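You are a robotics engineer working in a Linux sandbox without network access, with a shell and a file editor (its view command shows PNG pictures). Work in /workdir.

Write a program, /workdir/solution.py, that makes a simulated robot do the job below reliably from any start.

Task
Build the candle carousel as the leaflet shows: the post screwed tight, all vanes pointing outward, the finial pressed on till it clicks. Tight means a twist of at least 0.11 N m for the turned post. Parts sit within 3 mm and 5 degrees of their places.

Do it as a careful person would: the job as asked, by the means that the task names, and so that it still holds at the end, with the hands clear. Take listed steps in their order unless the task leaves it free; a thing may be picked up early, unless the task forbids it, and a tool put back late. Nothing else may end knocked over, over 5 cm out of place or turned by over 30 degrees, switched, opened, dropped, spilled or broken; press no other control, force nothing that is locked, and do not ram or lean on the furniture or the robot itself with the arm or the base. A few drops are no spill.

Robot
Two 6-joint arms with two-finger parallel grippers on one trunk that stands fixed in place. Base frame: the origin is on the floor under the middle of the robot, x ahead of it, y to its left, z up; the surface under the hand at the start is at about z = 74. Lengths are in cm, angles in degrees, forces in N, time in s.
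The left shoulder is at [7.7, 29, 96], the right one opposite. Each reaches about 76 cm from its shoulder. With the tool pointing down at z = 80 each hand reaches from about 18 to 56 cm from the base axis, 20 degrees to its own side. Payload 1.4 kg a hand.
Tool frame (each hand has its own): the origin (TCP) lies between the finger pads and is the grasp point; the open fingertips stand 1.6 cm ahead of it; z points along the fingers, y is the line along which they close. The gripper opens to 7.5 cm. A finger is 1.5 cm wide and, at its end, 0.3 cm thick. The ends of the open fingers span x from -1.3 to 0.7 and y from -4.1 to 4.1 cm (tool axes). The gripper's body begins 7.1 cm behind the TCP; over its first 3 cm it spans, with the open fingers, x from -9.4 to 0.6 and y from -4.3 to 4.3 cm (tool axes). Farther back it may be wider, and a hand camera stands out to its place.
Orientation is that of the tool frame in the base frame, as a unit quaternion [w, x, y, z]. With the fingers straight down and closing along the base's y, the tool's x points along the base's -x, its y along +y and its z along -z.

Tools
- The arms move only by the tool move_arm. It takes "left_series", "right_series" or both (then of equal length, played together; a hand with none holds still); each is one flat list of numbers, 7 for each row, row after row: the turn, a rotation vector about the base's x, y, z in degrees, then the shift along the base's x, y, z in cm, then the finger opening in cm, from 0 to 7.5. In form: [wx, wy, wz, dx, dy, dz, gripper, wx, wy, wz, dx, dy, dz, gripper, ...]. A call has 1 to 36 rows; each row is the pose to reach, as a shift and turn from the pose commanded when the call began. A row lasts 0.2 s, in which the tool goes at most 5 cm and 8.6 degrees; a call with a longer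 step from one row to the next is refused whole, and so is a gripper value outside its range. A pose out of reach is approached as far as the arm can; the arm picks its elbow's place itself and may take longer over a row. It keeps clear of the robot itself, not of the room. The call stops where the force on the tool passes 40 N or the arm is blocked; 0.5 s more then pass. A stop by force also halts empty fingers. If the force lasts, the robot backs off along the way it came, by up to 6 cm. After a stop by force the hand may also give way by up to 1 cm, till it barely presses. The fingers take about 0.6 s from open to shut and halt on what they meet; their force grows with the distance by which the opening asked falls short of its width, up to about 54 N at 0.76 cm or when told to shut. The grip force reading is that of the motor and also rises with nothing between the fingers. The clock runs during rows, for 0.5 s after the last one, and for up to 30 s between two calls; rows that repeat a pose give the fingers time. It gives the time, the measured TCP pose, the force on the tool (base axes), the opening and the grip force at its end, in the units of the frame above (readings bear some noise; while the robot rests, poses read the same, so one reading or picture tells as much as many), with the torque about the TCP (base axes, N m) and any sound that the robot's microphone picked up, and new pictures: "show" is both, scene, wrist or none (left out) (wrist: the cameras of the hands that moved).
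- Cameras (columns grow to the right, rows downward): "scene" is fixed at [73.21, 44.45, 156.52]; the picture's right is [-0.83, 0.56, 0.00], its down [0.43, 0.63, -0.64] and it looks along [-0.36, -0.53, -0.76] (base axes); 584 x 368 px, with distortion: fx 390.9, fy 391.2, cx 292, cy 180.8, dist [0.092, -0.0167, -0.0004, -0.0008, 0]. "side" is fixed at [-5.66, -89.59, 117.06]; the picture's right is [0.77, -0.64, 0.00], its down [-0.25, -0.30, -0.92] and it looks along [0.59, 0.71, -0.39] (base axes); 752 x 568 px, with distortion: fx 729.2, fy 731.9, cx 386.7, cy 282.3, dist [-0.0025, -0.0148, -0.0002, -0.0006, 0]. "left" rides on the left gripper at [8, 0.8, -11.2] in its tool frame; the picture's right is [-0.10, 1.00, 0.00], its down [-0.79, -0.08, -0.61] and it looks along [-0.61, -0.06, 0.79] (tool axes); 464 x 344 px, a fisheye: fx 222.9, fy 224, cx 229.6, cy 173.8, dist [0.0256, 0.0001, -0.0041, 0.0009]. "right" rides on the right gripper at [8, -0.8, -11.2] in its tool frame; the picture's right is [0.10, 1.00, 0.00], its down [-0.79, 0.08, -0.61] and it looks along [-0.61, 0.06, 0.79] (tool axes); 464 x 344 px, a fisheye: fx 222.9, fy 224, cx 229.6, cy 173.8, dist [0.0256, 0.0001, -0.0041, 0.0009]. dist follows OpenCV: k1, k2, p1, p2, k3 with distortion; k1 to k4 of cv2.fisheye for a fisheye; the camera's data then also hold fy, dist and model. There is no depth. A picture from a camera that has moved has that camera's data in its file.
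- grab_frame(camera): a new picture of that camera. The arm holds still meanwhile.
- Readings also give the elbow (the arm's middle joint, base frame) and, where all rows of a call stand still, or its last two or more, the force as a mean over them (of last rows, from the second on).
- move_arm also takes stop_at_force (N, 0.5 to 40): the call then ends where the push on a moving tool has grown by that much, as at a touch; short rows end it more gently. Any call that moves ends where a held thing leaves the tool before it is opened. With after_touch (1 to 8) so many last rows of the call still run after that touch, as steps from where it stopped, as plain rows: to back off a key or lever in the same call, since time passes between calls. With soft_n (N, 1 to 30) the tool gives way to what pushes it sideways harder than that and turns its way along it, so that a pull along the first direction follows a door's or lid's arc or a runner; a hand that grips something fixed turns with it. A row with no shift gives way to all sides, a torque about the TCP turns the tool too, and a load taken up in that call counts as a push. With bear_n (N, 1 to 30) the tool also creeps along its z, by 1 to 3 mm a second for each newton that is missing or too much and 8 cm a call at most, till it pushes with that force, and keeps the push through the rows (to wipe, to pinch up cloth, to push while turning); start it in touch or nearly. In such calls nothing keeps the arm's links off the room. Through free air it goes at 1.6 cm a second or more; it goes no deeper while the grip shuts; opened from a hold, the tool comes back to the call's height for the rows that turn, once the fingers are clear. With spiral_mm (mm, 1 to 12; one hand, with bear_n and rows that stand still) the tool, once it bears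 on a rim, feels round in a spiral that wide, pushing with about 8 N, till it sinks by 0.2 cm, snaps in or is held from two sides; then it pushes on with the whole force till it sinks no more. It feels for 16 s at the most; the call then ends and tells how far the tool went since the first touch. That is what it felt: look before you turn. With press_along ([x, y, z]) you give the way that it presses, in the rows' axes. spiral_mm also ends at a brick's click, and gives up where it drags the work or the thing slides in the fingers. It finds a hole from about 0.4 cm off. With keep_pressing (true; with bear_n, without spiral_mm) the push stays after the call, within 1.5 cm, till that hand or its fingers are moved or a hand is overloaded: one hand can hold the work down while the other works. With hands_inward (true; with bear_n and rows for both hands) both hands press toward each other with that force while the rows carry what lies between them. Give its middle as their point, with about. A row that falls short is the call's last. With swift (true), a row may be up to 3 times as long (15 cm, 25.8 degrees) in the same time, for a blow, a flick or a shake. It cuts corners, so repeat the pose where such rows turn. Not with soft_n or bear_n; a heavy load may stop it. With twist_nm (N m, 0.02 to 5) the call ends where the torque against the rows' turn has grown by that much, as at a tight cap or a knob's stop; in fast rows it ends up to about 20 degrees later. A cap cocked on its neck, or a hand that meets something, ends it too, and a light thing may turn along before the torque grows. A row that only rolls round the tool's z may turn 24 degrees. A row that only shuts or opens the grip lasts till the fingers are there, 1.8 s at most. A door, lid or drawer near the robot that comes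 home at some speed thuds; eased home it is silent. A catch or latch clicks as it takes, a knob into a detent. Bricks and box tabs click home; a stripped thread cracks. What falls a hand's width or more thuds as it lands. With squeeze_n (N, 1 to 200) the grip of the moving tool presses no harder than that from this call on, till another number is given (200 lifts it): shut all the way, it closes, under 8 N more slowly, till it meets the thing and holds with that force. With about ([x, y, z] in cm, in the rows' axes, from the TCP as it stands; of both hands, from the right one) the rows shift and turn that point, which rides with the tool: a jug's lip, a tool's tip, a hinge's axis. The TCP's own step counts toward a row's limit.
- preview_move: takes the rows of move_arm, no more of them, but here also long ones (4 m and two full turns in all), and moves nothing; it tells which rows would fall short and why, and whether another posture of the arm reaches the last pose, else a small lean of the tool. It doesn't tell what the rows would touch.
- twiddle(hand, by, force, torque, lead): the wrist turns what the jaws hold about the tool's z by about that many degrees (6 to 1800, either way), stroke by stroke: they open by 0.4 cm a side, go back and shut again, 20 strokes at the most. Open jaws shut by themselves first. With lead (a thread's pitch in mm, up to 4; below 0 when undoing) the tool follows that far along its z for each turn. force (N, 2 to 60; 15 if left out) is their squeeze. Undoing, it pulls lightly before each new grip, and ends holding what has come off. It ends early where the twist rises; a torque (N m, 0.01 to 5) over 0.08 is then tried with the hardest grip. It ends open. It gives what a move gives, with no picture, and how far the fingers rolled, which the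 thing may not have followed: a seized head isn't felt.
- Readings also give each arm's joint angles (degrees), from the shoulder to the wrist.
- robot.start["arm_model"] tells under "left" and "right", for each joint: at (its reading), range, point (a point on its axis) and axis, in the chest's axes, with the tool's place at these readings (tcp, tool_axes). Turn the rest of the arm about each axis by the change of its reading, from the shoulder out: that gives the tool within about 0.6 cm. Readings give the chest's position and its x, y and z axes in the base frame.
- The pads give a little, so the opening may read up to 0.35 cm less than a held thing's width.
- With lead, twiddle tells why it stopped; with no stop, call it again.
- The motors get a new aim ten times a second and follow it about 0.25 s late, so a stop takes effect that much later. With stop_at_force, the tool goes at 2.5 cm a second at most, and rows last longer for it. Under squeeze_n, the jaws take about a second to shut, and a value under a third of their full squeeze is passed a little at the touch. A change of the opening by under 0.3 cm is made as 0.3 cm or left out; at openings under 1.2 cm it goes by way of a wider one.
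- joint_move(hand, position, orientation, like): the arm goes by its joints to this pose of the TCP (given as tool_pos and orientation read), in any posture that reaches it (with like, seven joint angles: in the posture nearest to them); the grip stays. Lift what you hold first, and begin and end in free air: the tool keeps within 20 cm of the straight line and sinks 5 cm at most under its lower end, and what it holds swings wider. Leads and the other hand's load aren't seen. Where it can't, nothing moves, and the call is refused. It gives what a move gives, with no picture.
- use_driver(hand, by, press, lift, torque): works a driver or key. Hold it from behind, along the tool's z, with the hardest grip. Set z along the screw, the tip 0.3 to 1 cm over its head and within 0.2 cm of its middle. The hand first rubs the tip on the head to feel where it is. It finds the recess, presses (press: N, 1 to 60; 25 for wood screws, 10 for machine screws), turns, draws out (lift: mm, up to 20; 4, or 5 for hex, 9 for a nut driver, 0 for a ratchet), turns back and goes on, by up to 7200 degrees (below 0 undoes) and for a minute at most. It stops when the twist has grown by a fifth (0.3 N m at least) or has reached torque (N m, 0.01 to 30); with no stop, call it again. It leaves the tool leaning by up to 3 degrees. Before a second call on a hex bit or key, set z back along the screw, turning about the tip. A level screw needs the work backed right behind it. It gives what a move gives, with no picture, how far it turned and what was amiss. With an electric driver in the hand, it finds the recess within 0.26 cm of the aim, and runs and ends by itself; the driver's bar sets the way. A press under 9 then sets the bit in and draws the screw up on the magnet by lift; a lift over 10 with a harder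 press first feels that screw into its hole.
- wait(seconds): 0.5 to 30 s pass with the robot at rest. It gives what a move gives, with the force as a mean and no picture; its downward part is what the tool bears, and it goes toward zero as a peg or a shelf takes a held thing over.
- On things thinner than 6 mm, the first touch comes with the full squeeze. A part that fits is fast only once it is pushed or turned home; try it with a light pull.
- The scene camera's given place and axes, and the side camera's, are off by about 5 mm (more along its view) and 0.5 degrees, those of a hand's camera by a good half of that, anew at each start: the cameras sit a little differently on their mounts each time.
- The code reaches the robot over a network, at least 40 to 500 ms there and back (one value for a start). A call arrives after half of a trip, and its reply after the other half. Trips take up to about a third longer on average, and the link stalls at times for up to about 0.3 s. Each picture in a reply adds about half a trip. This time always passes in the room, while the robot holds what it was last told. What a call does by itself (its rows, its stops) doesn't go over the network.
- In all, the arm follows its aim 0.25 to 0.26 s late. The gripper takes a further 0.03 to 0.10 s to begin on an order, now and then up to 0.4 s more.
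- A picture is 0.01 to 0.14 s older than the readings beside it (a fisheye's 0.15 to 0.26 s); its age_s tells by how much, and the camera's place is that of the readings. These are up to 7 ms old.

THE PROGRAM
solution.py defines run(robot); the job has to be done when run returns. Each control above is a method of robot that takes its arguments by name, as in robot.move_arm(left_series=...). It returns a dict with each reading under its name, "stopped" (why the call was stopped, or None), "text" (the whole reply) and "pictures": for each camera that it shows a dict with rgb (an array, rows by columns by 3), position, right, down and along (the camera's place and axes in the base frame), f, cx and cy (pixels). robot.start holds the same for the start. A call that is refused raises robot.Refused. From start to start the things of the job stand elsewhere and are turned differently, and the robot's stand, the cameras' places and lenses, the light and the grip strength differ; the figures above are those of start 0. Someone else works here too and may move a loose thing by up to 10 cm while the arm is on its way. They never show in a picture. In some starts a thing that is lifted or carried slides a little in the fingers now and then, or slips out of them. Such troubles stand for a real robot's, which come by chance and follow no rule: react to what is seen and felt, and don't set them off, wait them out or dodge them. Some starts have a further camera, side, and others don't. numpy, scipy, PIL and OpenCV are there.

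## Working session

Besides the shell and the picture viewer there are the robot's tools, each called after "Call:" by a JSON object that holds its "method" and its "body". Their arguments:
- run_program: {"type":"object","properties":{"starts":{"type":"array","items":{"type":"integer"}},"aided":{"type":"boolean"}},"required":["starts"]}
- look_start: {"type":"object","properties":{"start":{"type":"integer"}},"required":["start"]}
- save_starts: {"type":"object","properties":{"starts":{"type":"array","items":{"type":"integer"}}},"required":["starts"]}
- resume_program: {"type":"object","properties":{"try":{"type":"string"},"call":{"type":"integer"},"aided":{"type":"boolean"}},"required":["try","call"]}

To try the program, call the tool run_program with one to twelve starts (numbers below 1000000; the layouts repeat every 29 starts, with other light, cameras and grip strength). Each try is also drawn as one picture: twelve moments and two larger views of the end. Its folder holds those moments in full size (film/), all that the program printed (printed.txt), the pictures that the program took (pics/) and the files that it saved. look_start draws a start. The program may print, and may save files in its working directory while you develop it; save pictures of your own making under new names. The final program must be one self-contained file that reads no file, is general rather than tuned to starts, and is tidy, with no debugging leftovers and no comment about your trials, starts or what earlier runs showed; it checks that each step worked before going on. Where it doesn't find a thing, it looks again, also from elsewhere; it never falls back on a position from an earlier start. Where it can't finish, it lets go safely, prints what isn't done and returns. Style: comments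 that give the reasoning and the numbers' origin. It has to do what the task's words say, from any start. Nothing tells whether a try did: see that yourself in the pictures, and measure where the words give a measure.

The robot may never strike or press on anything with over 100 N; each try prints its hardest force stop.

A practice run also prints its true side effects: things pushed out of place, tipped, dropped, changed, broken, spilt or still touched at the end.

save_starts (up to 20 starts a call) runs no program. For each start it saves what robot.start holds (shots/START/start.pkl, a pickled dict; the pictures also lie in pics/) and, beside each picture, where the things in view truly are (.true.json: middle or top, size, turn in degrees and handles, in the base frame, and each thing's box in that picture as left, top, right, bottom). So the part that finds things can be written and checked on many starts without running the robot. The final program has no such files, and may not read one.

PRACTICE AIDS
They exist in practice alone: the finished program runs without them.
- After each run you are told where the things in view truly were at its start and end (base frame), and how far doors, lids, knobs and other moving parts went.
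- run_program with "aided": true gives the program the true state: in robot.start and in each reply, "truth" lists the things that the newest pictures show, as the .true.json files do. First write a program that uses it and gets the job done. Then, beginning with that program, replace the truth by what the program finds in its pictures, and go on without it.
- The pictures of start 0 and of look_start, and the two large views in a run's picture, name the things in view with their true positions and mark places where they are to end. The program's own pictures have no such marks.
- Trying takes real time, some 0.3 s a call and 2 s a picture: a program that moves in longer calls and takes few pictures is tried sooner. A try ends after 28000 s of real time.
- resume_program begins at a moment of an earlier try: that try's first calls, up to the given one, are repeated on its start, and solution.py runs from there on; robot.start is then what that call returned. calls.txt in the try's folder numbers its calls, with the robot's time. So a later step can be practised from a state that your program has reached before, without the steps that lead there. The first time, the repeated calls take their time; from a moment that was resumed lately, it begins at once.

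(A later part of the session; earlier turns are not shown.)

View /workdir/v/a.png

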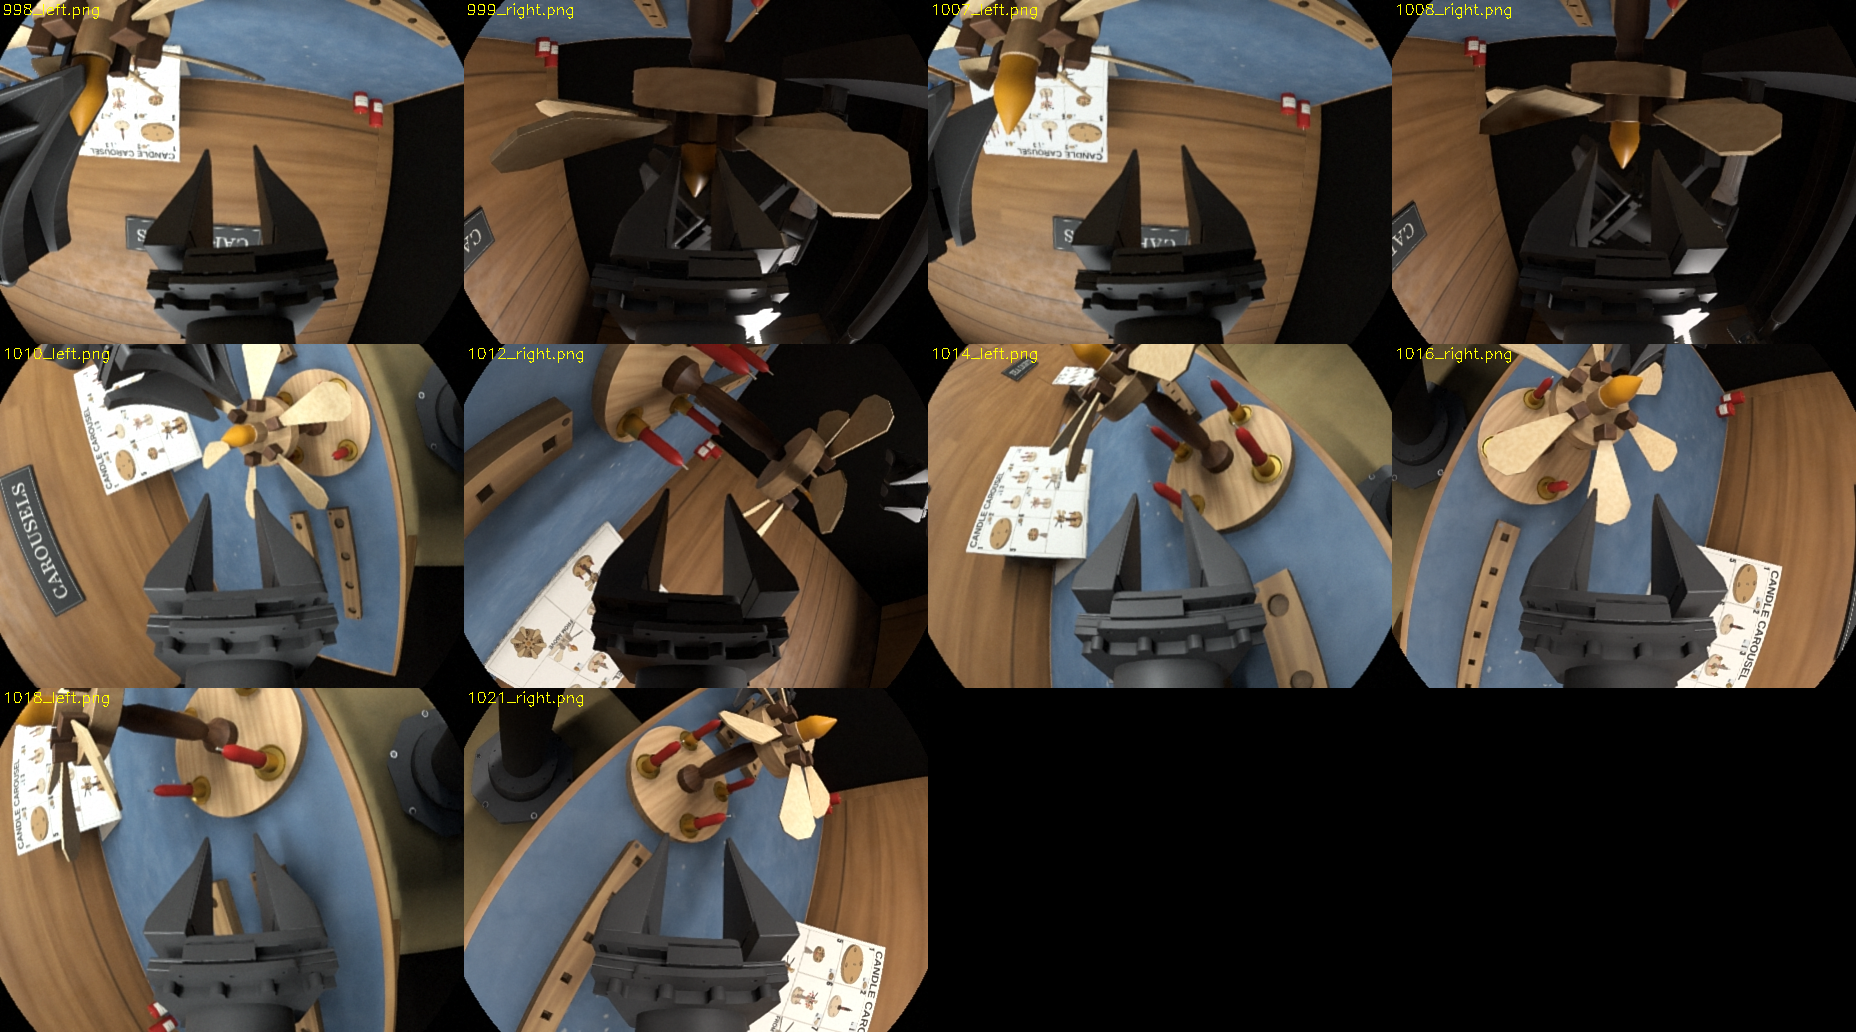

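Call:
{"method": "run_program", "body": {"starts": [233,235,237,239,241,243,245,247,249,251,256,259]}}

```text
start 233: the program ran to its end; ended at 3926 s after 1329 calls; force stops 0; side effects: none; picture: runs/046_start233/film.png
truly, at the start (base frame, cm): round carousel base middle [64.1, 10.9, 75.5], turned 4.0 degrees; brass candle socket middle [47.0, 9.3, 75.6], turned -148.0 degrees; small red taper middle [40.4, 38.8, 78.0], turned -90.0 degrees; brass candle socket middle [27.6, 21.8, 75.7], turned 67.0 degrees; small red taper middle [40.4, 31.6, 78.0], turned -90.0 degrees; brass candle socket middle [47.8, 19.3, 75.6], turned 163.0 degrees; small red taper middle [40.4, 24.4, 78.0], turned -90.0 degrees; brass candle socket middle [54.1, 26.4, 75.6], turned 6.0 degrees; small red taper middle [40.4, 17.2, 78.0], turned -90.0 degrees; vane hub middle [53.4, -20.6, 76.4], turned -45.0 degrees; wooden vane middle [47.6, -1.0, 75.3], turned 105.0 degrees; wooden vane middle [35.2, -21.7, 76.4], turned 0.0 degrees; wooden vane middle [26.3, -23.5, 75.3], turned -66.0 degrees; wooden vane middle [26.5, -7.0, 75.3], turned 82.0 degrees; wooden vane middle [40.8, -48.1, 75.3], turned 26.0 degrees; wooden vane middle [41.8, -37.7, 75.3], turned 149.0 degrees
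truly, at the end (base frame, cm): round carousel base middle [33.7, 4.1, 75.5], turned -63.0 degrees; brass candle socket middle [31.6, -2.8, 76.3], turned 87.0 degrees; small red taper middle [40.4, 38.8, 78.0], turned -90.0 degrees; brass candle socket middle [40.6, 1.9, 76.3], turned 98.0 degrees; small red taper middle [40.4, 31.6, 78.0], turned -90.0 degrees; brass candle socket middle [35.9, 11.0, 76.3], turned 122.0 degrees; small red taper middle [40.4, 24.5, 78.0], turned -98.0 degrees; brass candle socket middle [39.5, 22.1, 77.9], turned 32.0 degrees; small red taper middle [40.4, 17.2, 78.0], turned -91.0 degrees; vane hub middle [53.4, -20.6, 76.4], turned -45.0 degrees; wooden vane middle [34.1, -53.2, 75.3], turned 114.0 degrees; wooden vane middle [35.2, -21.7, 76.4], turned 0.0 degrees; wooden vane middle [26.3, -23.5, 75.3], turned -66.0 degrees; wooden vane middle [40.4, 50.2, 75.3], turned -149.0 degrees; wooden vane middle [40.8, -48.1, 75.3], turned 26.0 degrees; wooden vane middle [41.8, -37.7, 75.3], turned 149.0 degrees
Setback: the left arm was stopped: stopped in row 4 (left hand): the held thing left the tool; the commanded pose is now the measured one
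Setback: the left arm was stopped: stopped in row 6 (left hand): the held thing left the tool; the commanded pose is now the measured one
Setback: the left arm was stopped: stopped in row 9 (left hand): the held thing left the tool; the commanded pose is now the measured one
Setback: not found: socket
Setback: not found: socket
Setback: not found: socket
Setback: not found: socket
Gave up because not found: socket. Not done: taper, taper, taper, taper, hub, vane, vane, vane, vane, vane, vane, finial, socket, the finial's click.

start 235: the program ran to its end; ended at 2440 s after 1160 calls; force stops 0; side effects: none; picture: runs/046_start235/film.png
truly, at the start (base frame, cm): round carousel base middle [52.6, -2.8, 75.5], turned -88.0 degrees; brass candle socket middle [61.5, 11.3, 75.6], turned -140.0 degrees; small red taper middle [50.4, 38.8, 78.0], turned -90.0 degrees; brass candle socket middle [63.2, 21.9, 75.6], turned -67.0 degrees; small red taper middle [50.4, 31.6, 78.0], turned -90.0 degrees; brass candle socket middle [37.1, 13.9, 75.6], turned -48.0 degrees; small red taper middle [50.4, 24.4, 78.0], turned -90.0 degrees; brass candle socket middle [32.3, 26.4, 75.6], turned 110.0 degrees; small red taper middle [50.4, 17.2, 78.0], turned -90.0 degrees; vane hub middle [52.9, -20.5, 76.4], turned -113.0 degrees; wooden vane middle [35.5, 2.5, 75.3], turned 4.0 degrees; wooden vane middle [59.7, -41.7, 75.3], turned 3.0 degrees; wooden vane middle [50.8, -35.1, 75.3], turned -166.0 degrees; wooden vane middle [33.7, -30.9, 75.3], turned -51.0 degrees; wooden vane middle [44.6, -57.9, 75.3], turned -150.0 degrees; wooden vane middle [45.2, -42.5, 76.4], turned 0.0 degrees
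truly, at the end (base frame, cm): round carousel base middle [39.7, 4.6, 75.5], turned -96.0 degrees; brass candle socket middle [45.2, 9.2, 76.3], turned -142.0 degrees; small red taper middle [45.2, 9.1, 79.6], turned 174.0 degrees; brass candle socket middle [34.1, 0.1, 76.3], turned 27.0 degrees; small red taper middle [35.1, 10.2, 79.6], turned -126.0 degrees; brass candle socket middle [44.2, -0.9, 76.3], turned -171.0 degrees; small red taper middle [44.2, -0.9, 79.6], turned -171.0 degrees; brass candle socket middle [35.1, 10.2, 76.3], turned 145.0 degrees; small red taper middle [34.1, 0.1, 79.6], turned 102.0 degrees; vane hub middle [39.7, 4.7, 92.4], turned 17.0 degrees; wooden vane middle [34.6, 9.4, 92.1], turned 137.0 degrees; wooden vane middle [46.3, 6.8, 92.1], turned 17.0 degrees; wooden vane middle [44.8, 0.0, 92.1], turned -43.0 degrees; wooden vane middle [41.2, 11.4, 92.1], turned 77.0 degrees; wooden vane middle [38.2, -2.1, 92.1], turned -103.0 degrees; wooden vane middle [33.0, 2.7, 92.1], turned -163.0 degrees
Setback: the post is not where it was
Setback: the right arm was stopped: out of reach
The carousel is built.

start 237: the program ran to its end; ended at 1791 s after 959 calls; force stops 0; side effects: none; picture: runs/046_start237/film.png
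truly, at the start (base frame, cm): round carousel base middle [42.8, -12.8, 75.5], turned -89.0 degrees; brass candle socket middle [47.8, 0.7, 75.6], turned 93.0 degrees; small red taper middle [50.4, 28.8, 78.0], turned -90.0 degrees; brass candle socket middle [49.1, 37.3, 75.6], turned 27.0 degrees; small red taper middle [50.4, 21.6, 78.0], turned -90.0 degrees; brass candle socket middle [57.6, -4.6, 75.6], turned 90.0 degrees; small red taper middle [50.4, 14.4, 78.0], turned -90.0 degrees; brass candle socket middle [34.9, 8.7, 75.6], turned 36.0 degrees; small red taper middle [50.4, 7.2, 78.0], turned -90.0 degrees; vane hub middle [60.8, 4.5, 76.4], turned -19.0 degrees; wooden vane middle [34.4, -45.7, 75.3], turned -155.0 degrees; wooden vane middle [45.2, -31.7, 76.4], turned 0.0 degrees; wooden vane middle [45.2, -36.9, 76.4], turned 0.0 degrees; wooden vane middle [65.3, -17.0, 75.3], turned -12.0 degrees; wooden vane middle [70.7, -35.6, 75.3], turned -83.0 degrees; wooden vane middle [51.0, -54.7, 75.3], turned -79.0 degrees
truly, at the end (base frame, cm): round carousel base middle [40.3, -7.8, 75.5], turned -105.0 degrees; brass candle socket middle [46.6, -4.2, 76.3], turned 10.0 degrees; small red taper middle [36.7, -1.6, 79.6], turned -121.0 degrees; brass candle socket middle [34.1, -11.4, 76.3], turned -154.0 degrees; small red taper middle [34.1, -11.4, 79.6], turned -72.0 degrees; brass candle socket middle [43.9, -14.0, 76.3], turned 135.0 degrees; small red taper middle [44.0, -14.0, 79.6], turned -30.0 degrees; brass candle socket middle [36.7, -1.6, 76.3], turned 35.0 degrees; small red taper middle [46.6, -4.3, 79.6], turned -134.0 degrees; vane hub middle [40.3, -7.8, 92.4], turned 94.0 degrees; wooden vane middle [46.1, -3.9, 92.1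], turned 34.0 degrees; wooden vane middle [34.5, -11.7, 92.1], turned -146.0 degrees; wooden vane middle [34.1, -4.7, 92.1], turned 154.0 degrees; wooden vane middle [46.5, -10.9, 92.1], turned -26.0 degrees; wooden vane middle [40.8, -14.7, 92.1], turned -86.0 degrees; wooden vane middle [39.8, -0.9, 92.1], turned 94.0 degrees
Setback: the finial lies otherwise than it seemed
The carousel is built.

start 239: the program ran to its end; ended at 1993 s after 1034 calls; force stops 0; side effects: none; picture: runs/046_start239/film.png
truly, at the start (base frame, cm): round carousel base middle [50.3, -11.6, 75.5], turned -93.0 degrees; brass candle socket middle [45.8, 41.4, 75.6], turned -12.0 degrees; small red taper middle [45.4, 28.8, 78.0], turned -90.0 degrees; brass candle socket middle [29.6, 16.9, 75.6], turned -45.0 degrees; small red taper middle [45.4, 21.6, 78.0], turned -90.0 degrees; brass candle socket middle [53.6, 28.7, 75.6], turned -42.0 degrees; small red taper middle [45.4, 14.4, 78.0], turned -90.0 degrees; brass candle socket middle [41.4, 2.6, 75.6], turned 55.0 degrees; small red taper middle [45.4, 7.2, 78.0], turned -90.0 degrees; vane hub middle [57.5, -34.7, 76.4], turned -60.0 degrees; wooden vane middle [32.9, 6.2, 75.3], turned 72.0 degrees; wooden vane middle [46.6, -31.7, 75.3], turned -82.0 degrees; wooden vane middle [29.2, -39.0, 75.3], turned -91.0 degrees; wooden vane middle [32.3, -18.1, 75.3], turned -118.0 degrees; wooden vane middle [47.0, -65.0, 75.3], turned -56.0 degrees; wooden vane middle [47.7, -55.9, 75.3], turned -170.0 degrees
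truly, at the end (base frame, cm): round carousel base middle [35.6, -6.2, 75.5], turned -65.0 degrees; brass candle socket middle [28.9, -3.6, 76.3], turned 111.0 degrees; small red taper middle [28.9, -3.6, 79.6], turned 56.0 degrees; brass candle socket middle [38.1, 0.6, 76.3], turned -70.0 degrees; small red taper middle [33.1, -12.9, 79.6], turned 128.0 degrees; brass candle socket middle [33.1, -12.9, 76.3], turned 70.0 degrees; small red taper middle [42.3, -8.6, 79.6], turned -18.0 degrees; brass candle socket middle [42.3, -8.6, 76.3], turned 39.0 degrees; small red taper middle [38.1, 0.7, 79.6], turned -127.0 degrees; vane hub middle [35.6, -6.1, 92.4], turned 111.0 degrees; wooden vane middle [28.7, -5.0, 92.1], turned 171.0 degrees; wooden vane middle [33.1, 0.4, 92.1], turned 111.0 degrees; wooden vane middle [38.1, -12.6, 92.1], turned -69.0 degrees; wooden vane middle [31.2, -11.5, 92.1], turned -129.0 degrees; wooden vane middle [40.0, -0.7, 92.1], turned 51.0 degrees; wooden vane middle [42.4, -7.2, 92.1], turned -9.0 degrees
Setback: the base is not where it was
Setback: the finial lies otherwise than it seemed
The carousel is built.

start 241: the program ran to its end; ended at 1784 s after 1039 calls; force stops 0; side effects: none; picture: runs/046_start241/film.png
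truly, at the start (base frame, cm): round carousel base middle [47.5, 4.3, 75.5], turned -93.0 degrees; brass candle socket middle [57.4, 43.0, 75.6], turned 86.0 degrees; small red taper middle [45.4, 43.8, 78.0], turned -90.0 degrees; brass candle socket middle [29.6, 34.9, 75.6], turned 135.0 degrees; small red taper middle [45.4, 36.6, 78.0], turned -90.0 degrees; brass candle socket middle [65.2, 34.3, 75.6], turned -15.0 degrees; small red taper middle [45.4, 29.4, 78.0], turned -90.0 degrees; brass candle socket middle [51.4, 18.9, 75.6], turned -71.0 degrees; small red taper middle [45.4, 22.2, 78.0], turned -90.0 degrees; vane hub middle [48.6, -28.1, 76.4], turned 0.0 degrees; wooden vane middle [29.9, -10.2, 75.3], turned 70.0 degrees; wooden vane middle [29.0, 0.7, 75.3], turned 142.0 degrees; wooden vane middle [51.7, -11.2, 75.3], turned 171.0 degrees; wooden vane middle [30.7, -22.5, 75.3], turned -97.0 degrees; wooden vane middle [40.7, -48.9, 75.3], turned 159.0 degrees; wooden vane middle [40.2, -37.5, 76.4], turned 0.0 degrees
truly, at the end (base frame, cm): round carousel base middle [36.0, 2.9, 75.5], turned -110.0 degrees; brass candle socket middle [29.5, -0.1, 76.3], turned -137.0 degrees; small red taper middle [42.6, 5.9, 79.6], turned -148.0 degrees; brass candle socket middle [42.6, 5.9, 76.3], turned 175.0 degrees; small red taper middle [33.0, 9.5, 79.6], turned -125.0 degrees; brass candle socket middle [33.0, 9.5, 76.3], turned -93.0 degrees; small red taper middle [29.4, -0.1, 79.6], turned 86.0 degrees; brass candle socket middle [39.1, -3.6, 76.3], turned 111.0 degrees; small red taper middle [39.1, -3.6, 79.6], turned 173.0 degrees; vane hub middle [36.0, 2.9, 92.4], turned -115.0 degrees; wooden vane middle [39.0, 9.2, 92.1], turned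 65.0 degrees; wooden vane middle [32.1, 8.6, 92.1], turned 125.0 degrees; wooden vane middle [42.9, 3.5, 92.1], turned 5.0 degrees; wooden vane middle [33.0, -3.4, 92.1], turned -115.0 degrees; wooden vane middle [40.0, -2.8, 92.1], turned -55.0 degrees; wooden vane middle [29.1, 2.4, 92.1], turned -175.0 degrees
The carousel is built.

start 243: the program ran to its end; ended at 1979 s after 1070 calls; force stops 0; side effects: none; picture: runs/046_start243/film.png
truly, at the start (base frame, cm): round carousel base middle [56.9, -7.6, 75.5], turned -88.0 degrees; brass candle socket middle [60.9, 19.4, 75.6], turned -9.0 degrees; small red taper middle [50.4, 28.8, 78.0], turned -90.0 degrees; brass candle socket middle [59.8, 7.9, 75.6], turned -139.0 degrees; small red taper middle [50.4, 21.6, 78.0], turned -90.0 degrees; brass candle socket middle [38.4, -4.0, 75.6], turned 149.0 degrees; small red taper middle [50.4, 14.4, 78.0], turned -90.0 degrees; brass candle socket middle [37.7, 2.7, 75.6], turned -73.0 degrees; small red taper middle [50.4, 7.2, 78.0], turned -90.0 degrees; vane hub middle [61.1, -29.1, 76.4], turned -84.0 degrees; wooden vane middle [58.7, -40.2, 75.3], turned -43.0 degrees; wooden vane middle [45.6, -50.0, 74.8], turned 73.0 degrees; wooden vane middle [37.6, -25.4, 75.3], turned -121.0 degrees; wooden vane middle [34.4, -54.1, 75.3], turned -168.0 degrees; wooden vane middle [52.3, -64.6, 75.3], turned -176.0 degrees; wooden vane middle [70.6, -54.2, 75.3], turned -100.0 degrees
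truly, at the end (base frame, cm): round carousel base middle [39.9, -6.2, 75.5], turned -78.0 degrees; brass candle socket middle [33.8, -2.3, 76.3], turned 17.0 degrees; small red taper middle [45.9, -10.1, 79.6], turned -168.0 degrees; brass candle socket middle [43.8, -0.2, 76.3], turned -153.0 degrees; small red taper middle [43.8, -0.2, 79.6], turned -124.0 degrees; brass candle socket middle [35.9, -12.2, 76.3], turned 137.0 degrees; small red taper middle [33.8, -2.3, 79.6], turned -64.0 degrees; brass candle socket middle [45.9, -10.1, 76.3], turned -63.0 degrees; small red taper middle [35.9, -12.2, 79.6], turned -63.0 degrees; vane hub middle [39.9, -6.2, 92.4], turned -15.0 degrees; wooden vane middle [41.7, -12.9, 92.1], turned -75.0 degrees; wooden vane middle [35.0, -11.2, 92.1], turned -135.0 degrees; wooden vane middle [44.8, -1.3, 92.1], turned 45.0 degrees; wooden vane middle [33.2, -4.4, 92.1], turned 165.0 degrees; wooden vane middle [38.1, 0.5, 92.1], turned 105.0 degrees; wooden vane middle [46.6, -8.0, 92.1], turned -15.0 degrees
Setback: no way was found to take the socket
The carousel is built.

start 245: the program ran to its end; ended at 1765 s after 929 calls; force stops 0; side effects: none; picture: runs/046_start245/film.png
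truly, at the start (base frame, cm): round carousel base middle [48.0, 0.9, 75.5], turned -25.0 degrees; brass candle socket middle [30.1, 34.4, 75.6], turned -126.0 degrees; small red taper middle [45.4, 38.8, 78.0], turned -90.0 degrees; brass candle socket middle [57.9, 42.3, 75.6], turned -18.0 degrees; small red taper middle [45.4, 31.6, 78.0], turned -90.0 degrees; brass candle socket middle [27.8, 8.6, 75.6], turned -38.0 degrees; small red taper middle [45.4, 24.4, 78.0], turned -90.0 degrees; brass candle socket middle [29.0, 18.9, 75.6], turned 13.0 degrees; small red taper middle [45.4, 17.2, 78.0], turned -90.0 degrees; vane hub middle [53.7, -19.3, 76.4], turned 83.0 degrees; wooden vane middle [56.0, -48.8, 75.3], turned -137.0 degrees; wooden vane middle [30.2, -18.5, 75.3], turned -109.0 degrees; wooden vane middle [40.2, -26.9, 76.4], turned 0.0 degrees; wooden vane middle [36.5, -46.9, 75.3], turned 180.0 degrees; wooden vane middle [42.5, -17.9, 75.3], turned 94.0 degrees; wooden vane middle [58.4, -33.3, 75.3], turned -56.0 degrees
truly, at the end (base frame, cm): round carousel base middle [36.7, -2.1, 75.5], turned -49.0 degrees; brass candle socket middle [36.3, -9.2, 76.3], turned 49.0 degrees; small red taper middle [44.0, -2.6, 79.6], turned -124.0 degrees; brass candle socket middle [29.6, -1.5, 76.3], turned 101.0 degrees; small red taper middle [37.3, 5.2, 79.6], turned -124.0 degrees; brass candle socket middle [43.9, -2.6, 76.3], turned -15.0 degrees; small red taper middle [29.6, -1.5, 79.6], turned 85.0 degrees; brass candle socket middle [37.2, 5.2, 76.3], turned 16.0 degrees; small red taper middle [36.3, -9.3, 79.6], turned 55.0 degrees; vane hub middle [36.7, -2.0, 92.4], turned -15.0 degrees; wooden vane middle [43.4, -3.8, 92.1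], turned -15.0 degrees; wooden vane middle [31.8, -7.0, 92.1], turned -135.0 degrees; wooden vane middle [38.5, -8.7, 92.1], turned -75.0 degrees; wooden vane middle [34.9, 4.7, 92.1], turned 105.0 degrees; wooden vane middle [30.0, -0.3, 92.1], turned 165.0 degrees; wooden vane middle [41.6, 2.9, 92.1], turned 45.0 degrees
The carousel is built.

start 247: the program ran to its end; ended at 1869 s after 986 calls; force stops 0; side effects: none; picture: runs/046_start247/film.png
truly, at the start (base frame, cm): round carousel base middle [70.4, 2.0, 75.5], turned 115.0 degrees; brass candle socket middle [34.5, 11.1, 75.6], turned 60.0 degrees; small red taper middle [50.4, 28.8, 78.0], turned -90.0 degrees; brass candle socket middle [37.3, 17.7, 75.6], turned 167.0 degrees; small red taper middle [50.4, 21.6, 78.0], turned -90.0 degrees; brass candle socket middle [35.2, 31.1, 75.6], turned -149.0 degrees; small red taper middle [50.4, 14.4, 78.0], turned -90.0 degrees; brass candle socket middle [57.4, -14.5, 75.6], turned 84.0 degrees; small red taper middle [50.4, 7.2, 78.0], turned -90.0 degrees; vane hub middle [60.8, -39.4, 76.4], turned 8.0 degrees; wooden vane middle [38.9, -22.8, 75.3], turned -162.0 degrees; wooden vane middle [53.4, -27.7, 75.3], turned -155.0 degrees; wooden vane middle [40.1, -2.3, 75.3], turned -164.0 degrees; wooden vane middle [44.6, -47.4, 75.8], turned 117.0 degrees; wooden vane middle [33.6, -43.7, 75.3], turned 64.0 degrees; wooden vane middle [52.6, -63.4, 75.3], turned -70.0 degrees
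truly, at the end (base frame, cm): round carousel base middle [40.9, -7.2, 75.5], turned 91.0 degrees; brass candle socket middle [35.9, -12.4, 76.3], turned 44.0 degrees; small red taper middle [35.8, -2.2, 79.6], turned -73.0 degrees; brass candle socket middle [35.8, -2.2, 76.3], turned -161.0 degrees; small red taper middle [35.9, -12.3, 79.6], turned 121.0 degrees; brass candle socket middle [45.9, -2.0, 76.3], turned 147.0 degrees; small red taper middle [46.2, -12.2, 79.6], turned -45.0 degrees; brass candle socket middle [46.1, -12.2, 76.3], turned 106.0 degrees; small red taper middle [45.9, -2.0, 79.6], turned -126.0 degrees; vane hub middle [40.9, -7.2, 92.4], turned -143.0 degrees; wooden vane middle [35.4, -11.4, 92.1], turned -143.0 degrees; wooden vane middle [47.3, -9.9, 92.1], turned -23.0 degrees; wooden vane middle [41.8, -14.1, 92.1], turned -83.0 degrees; wooden vane middle [46.4, -3.0, 92.1], turned 37.0 degrees; wooden vane middle [40.0, -0.3, 92.1], turned 97.0 degrees; wooden vane middle [34.5, -4.5, 92.1], turned 157.0 degrees
Setback: the base lies otherwise than it seemed
Setback: the base lies otherwise than it seemed
Setback: the left arm was stopped: stopped in row 15 (left hand): the held thing left the tool; the commanded pose is now the measured one
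The carousel is built.

start 249: the program ran to its end; ended at 2943 s after 966 calls; force stops 0; side effects: car post on the floor; picture: runs/046_start249/film.png
truly, at the start (base frame, cm): round carousel base middle [44.1, -18.6, 75.5], turned 9.0 degrees; brass candle socket middle [55.8, -0.1, 75.6], turned 166.0 degrees; small red taper middle [45.4, 23.8, 78.0], turned -90.0 degrees; brass candle socket middle [42.3, 32.7, 75.6], turned -23.0 degrees; small red taper middle [45.4, 16.6, 78.0], turned -90.0 degrees; brass candle socket middle [57.4, 12.5, 75.6], turned 75.0 degrees; small red taper middle [45.4, 9.4, 78.0], turned -90.0 degrees; brass candle socket middle [29.4, 17.6, 75.6], turned -154.0 degrees; small red taper middle [45.4, 2.2, 78.0], turned -90.0 degrees; vane hub middle [58.4, -59.2, 76.4], turned -80.0 degrees; wooden vane middle [33.5, -47.8, 75.3], turned -90.0 degrees; wooden vane middle [46.1, -37.5, 75.3], turned 79.0 degrees; wooden vane middle [29.9, -23.1, 75.3], turned -111.0 degrees; wooden vane middle [56.7, -38.6, 75.3], turned 176.0 degrees; wooden vane middle [32.2, -66.8, 75.3], turned -157.0 degrees; wooden vane middle [56.0, -70.3, 75.3], turned 179.0 degrees
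truly, at the end (base frame, cm): round carousel base middle [36.0, -10.9, 75.5], turned 15.0 degrees; brass candle socket middle [55.8, -0.1, 75.6], turned 166.0 degrees; small red taper middle [45.4, 23.8, 78.0], turned -90.0 degrees; brass candle socket middle [42.3, 32.7, 75.6], turned -23.0 degrees; small red taper middle [45.4, 16.6, 78.0], turned -90.0 degrees; brass candle socket middle [57.4, 12.5, 75.6], turned 75.0 degrees; small red taper middle [45.4, 9.4, 78.0], turned -90.0 degrees; brass candle socket middle [29.4, 17.6, 75.6], turned -154.0 degrees; small red taper middle [45.4, 2.2, 78.0], turned -90.0 degrees; vane hub middle [58.4, -59.2, 76.4], turned -80.0 degrees; wooden vane middle [33.5, -47.8, 75.3], turned -90.0 degrees; wooden vane middle [46.1, -37.5, 75.3], turned 79.0 degrees; wooden vane middle [46.3, -62.6, 75.3], turned -34.0 degrees; wooden vane middle [56.7, -38.6, 75.3], turned 176.0 degrees; wooden vane middle [32.2, -66.8, 75.3], turned -157.0 degrees; wooden vane middle [56.0, -70.3, 75.3], turned 179.0 degrees
Setback: the left arm was stopped: stopped in row 5 (left hand): the held thing left the tool; the commanded pose is now the measured one
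Setback: not found: post
Setback: not found: post
Setback: not found: post
Setback: not found: post
Gave up because not found: post. Not done: socket, socket, socket, socket, taper, taper, taper, taper, hub, vane, vane, vane, vane, vane, vane, finial, post, screwing the post tight, the finial's click.

start 251: the program ran to its end; ended at 1919 s after 937 calls; force stops 0; side effects: none; picture: runs/046_start251/film.png
truly, at the start (base frame, cm): round carousel base middle [44.5, -3.5, 75.5], turned 94.0 degrees; brass candle socket middle [38.6, 44.8, 75.6], turned 31.0 degrees; small red taper middle [40.4, 33.8, 78.0], turned -90.0 degrees; brass candle socket middle [51.4, 23.5, 75.6], turned 136.0 degrees; small red taper middle [40.4, 26.6, 78.0], turned -90.0 degrees; brass candle socket middle [25.2, 25.5, 75.6], turned 18.0 degrees; small red taper middle [40.4, 19.4, 78.0], turned -90.0 degrees; brass candle socket middle [26.7, 9.0, 75.6], turned -15.0 degrees; small red taper middle [40.4, 12.2, 78.0], turned -90.0 degrees; vane hub middle [50.9, -35.6, 76.4], turned -93.0 degrees; wooden vane middle [40.3, -17.5, 75.3], turned -22.0 degrees; wooden vane middle [26.1, -15.5, 75.3], turned 157.0 degrees; wooden vane middle [26.2, -2.4, 75.3], turned 20.0 degrees; wooden vane middle [27.1, -25.9, 75.3], turned -103.0 degrees; wooden vane middle [53.2, -22.5, 75.3], turned -13.0 degrees; wooden vane middle [34.3, -54.0, 75.3], turned 145.0 degrees
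truly, at the end (base frame, cm): round carousel base middle [33.0, -3.4, 75.5], turned 95.0 degrees; brass candle socket middle [28.3, -8.9, 76.3], turned -148.0 degrees; small red taper middle [37.6, 2.1, 79.6], turned -160.0 degrees; brass candle socket middle [38.5, -8.0, 76.3], turned 96.0 degrees; small red taper middle [27.5, 1.3, 79.6], turned -131.0 degrees; brass candle socket middle [27.5, 1.3, 76.3], turned 32.0 degrees; small red taper middle [28.3, -8.9, 79.6], turned 125.0 degrees; brass candle socket middle [37.6, 2.1, 76.3], turned -51.0 degrees; small red taper middle [38.5, -8.0, 79.6], turned -101.0 degrees; vane hub middle [33.0, -3.4, 92.4], turned 165.0 degrees; wooden vane middle [37.9, 1.6, 92.1], turned 45.0 degrees; wooden vane middle [31.2, 3.3, 92.1], turned 105.0 degrees; wooden vane middle [26.3, -1.6, 92.1], turned 165.0 degrees; wooden vane middle [28.1, -8.3, 92.1], turned -135.0 degrees; wooden vane middle [34.8, -10.1, 92.1], turned -75.0 degrees; wooden vane middle [39.7, -5.2, 92.1], turned -15.0 degrees
The carousel is built.

start 256: the program ran to its end; ended at 2627 s after 1404 calls; force stops 0; side effects: none; picture: runs/046_start256/film.png
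truly, at the start (base frame, cm): round carousel base middle [58.6, -9.5, 75.5], turned -178.0 degrees; brass candle socket middle [34.1, 11.8, 75.6], turned 83.0 degrees; small red taper middle [50.4, 28.8, 78.0], turned -90.0 degrees; brass candle socket middle [33.9, 18.8, 75.6], turned 112.0 degrees; small red taper middle [50.4, 21.6, 78.0], turned -90.0 degrees; brass candle socket middle [61.8, 34.0, 75.6], turned 86.0 degrees; small red taper middle [50.4, 14.4, 78.0], turned -90.0 degrees; brass candle socket middle [57.6, 27.6, 75.6], turned 66.0 degrees; small red taper middle [50.4, 7.2, 78.0], turned -90.0 degrees; vane hub middle [64.8, -28.4, 76.4], turned 171.0 degrees; wooden vane middle [35.6, -33.9, 75.3], turned -127.0 degrees; wooden vane middle [36.5, -13.6, 75.3], turned 66.0 degrees; wooden vane middle [53.6, -31.3, 75.3], turned -139.0 degrees; wooden vane middle [36.5, -48.9, 75.3], turned -88.0 degrees; wooden vane middle [65.0, -50.1, 75.3], turned -42.0 degrees; wooden vane middle [51.5, -46.4, 75.3], turned 102.0 degrees
truly, at the end (base frame, cm): round carousel base middle [41.1, -9.9, 75.5], turned -141.0 degrees; brass candle socket middle [40.3, -17.0, 76.3], turned 76.0 degrees; small red taper middle [48.1, -10.7, 79.6], turned -142.0 degrees; brass candle socket middle [41.9, -2.7, 76.3], turned 101.0 degrees; small red taper middle [33.9, -9.0, 79.6], turned -81.0 degrees; brass candle socket middle [48.2, -10.7, 76.3], turned -162.0 degrees; small red taper middle [40.3, -17.0, 79.6], turned -52.0 degrees; brass candle socket middle [33.9, -9.0, 76.3], turned -180.0 degrees; small red taper middle [41.9, -2.7, 79.6], turned -126.0 degrees; vane hub middle [41.0, -9.8, 92.4], turned 39.0 degrees; wooden vane middle [47.5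, -12.3, 92.1], turned -21.0 degrees; wooden vane middle [46.5, -5.4, 92.1], turned 39.0 degrees; wooden vane middle [35.6, -14.2, 92.1], turned -141.0 degrees; wooden vane middle [34.6, -7.3, 92.1], turned 159.0 degrees; wooden vane middle [42.1, -16.7, 92.1], turned -81.0 degrees; wooden vane middle [40.0, -3.0, 92.1], turned 99.0 degrees
Setback: the right arm was stopped: out of reach
Setback: no way was found to take the socket
Setback: the socket could not be turned the right way
Setback: the socket could not be turned the right way
Setback: the socket lies otherwise than it seemed
Setback: the socket lies otherwise than it seemed
Setback: the socket is not where it was
Setback: the fingers missed the hub's pin
Setback: the finial lies otherwise than it seemed
The carousel is built.

start 259: the program ran to its end; ended at 2164 s after 1012 calls; force stops 0; side effects: none; picture: runs/046_start259/film.png
truly, at the start (base frame, cm): round carousel base middle [39.6, 1.0, 75.5], turned 18.0 degrees; brass candle socket middle [46.5, 52.5, 75.6], turned 119.0 degrees; small red taper middle [50.4, 38.8, 78.0], turned -90.0 degrees; brass candle socket middle [34.0, 18.7, 75.6], turned 76.0 degrees; small red taper middle [50.4, 31.6, 78.0], turned -90.0 degrees; brass candle socket middle [35.9, 39.1, 75.6], turned -31.0 degrees; small red taper middle [50.4, 24.4, 78.0], turned -90.0 degrees; brass candle socket middle [67.3, 26.8, 75.6], turned 0.0 degrees; small red taper middle [50.4, 17.2, 78.0], turned -90.0 degrees; vane hub middle [62.7, -15.4, 76.4], turned 95.0 degrees; wooden vane middle [52.8, -24.2, 75.3], turned -125.0 degrees; wooden vane middle [61.7, -27.3, 75.3], turned -92.0 degrees; wooden vane middle [34.8, -41.3, 75.3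], turned -148.0 degrees; wooden vane middle [60.0, -44.3, 75.3], turned -94.0 degrees; wooden vane middle [32.8, -28.4, 75.3], turned 84.0 degrees; wooden vane middle [45.2, -42.5, 76.4], turned 0.0 degrees
truly, at the end (base frame, cm): round carousel base middle [37.1, -3.9, 75.5], turned 3.0 degrees; brass candle socket middle [31.9, 0.9, 76.3], turned 84.0 degrees; small red taper middle [42.0, 1.3, 79.6], turned -133.0 degrees; brass candle socket middle [42.0, 1.4, 76.3], turned 76.0 degrees; small red taper middle [31.9, 1.0, 79.6], turned -135.0 degrees; brass candle socket middle [32.3, -9.2, 76.3], turned 134.0 degrees; small red taper middle [32.4, -9.2, 79.6], turned 124.0 degrees; brass candle socket middle [42.4, -8.8, 76.3], turned -50.0 degrees; small red taper middle [42.4, -8.8, 79.6], turned -28.0 degrees; vane hub middle [37.1, -3.9, 92.4], turned 46.0 degrees; wooden vane middle [35.2, 2.8, 92.1], turned 106.0 degrees; wooden vane middle [41.9, 1.1, 92.1], turned 46.0 degrees; wooden vane middle [30.4, -2.2, 92.1], turned 166.0 degrees; wooden vane middle [43.8, -5.6, 92.1], turned -14.0 degrees; wooden vane middle [32.3, -8.9, 92.1], turned -134.0 degrees; wooden vane middle [39.0, -10.6, 92.1], turned -74.0 degrees
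Setback: the socket is not where it was
The carousel is built.
```

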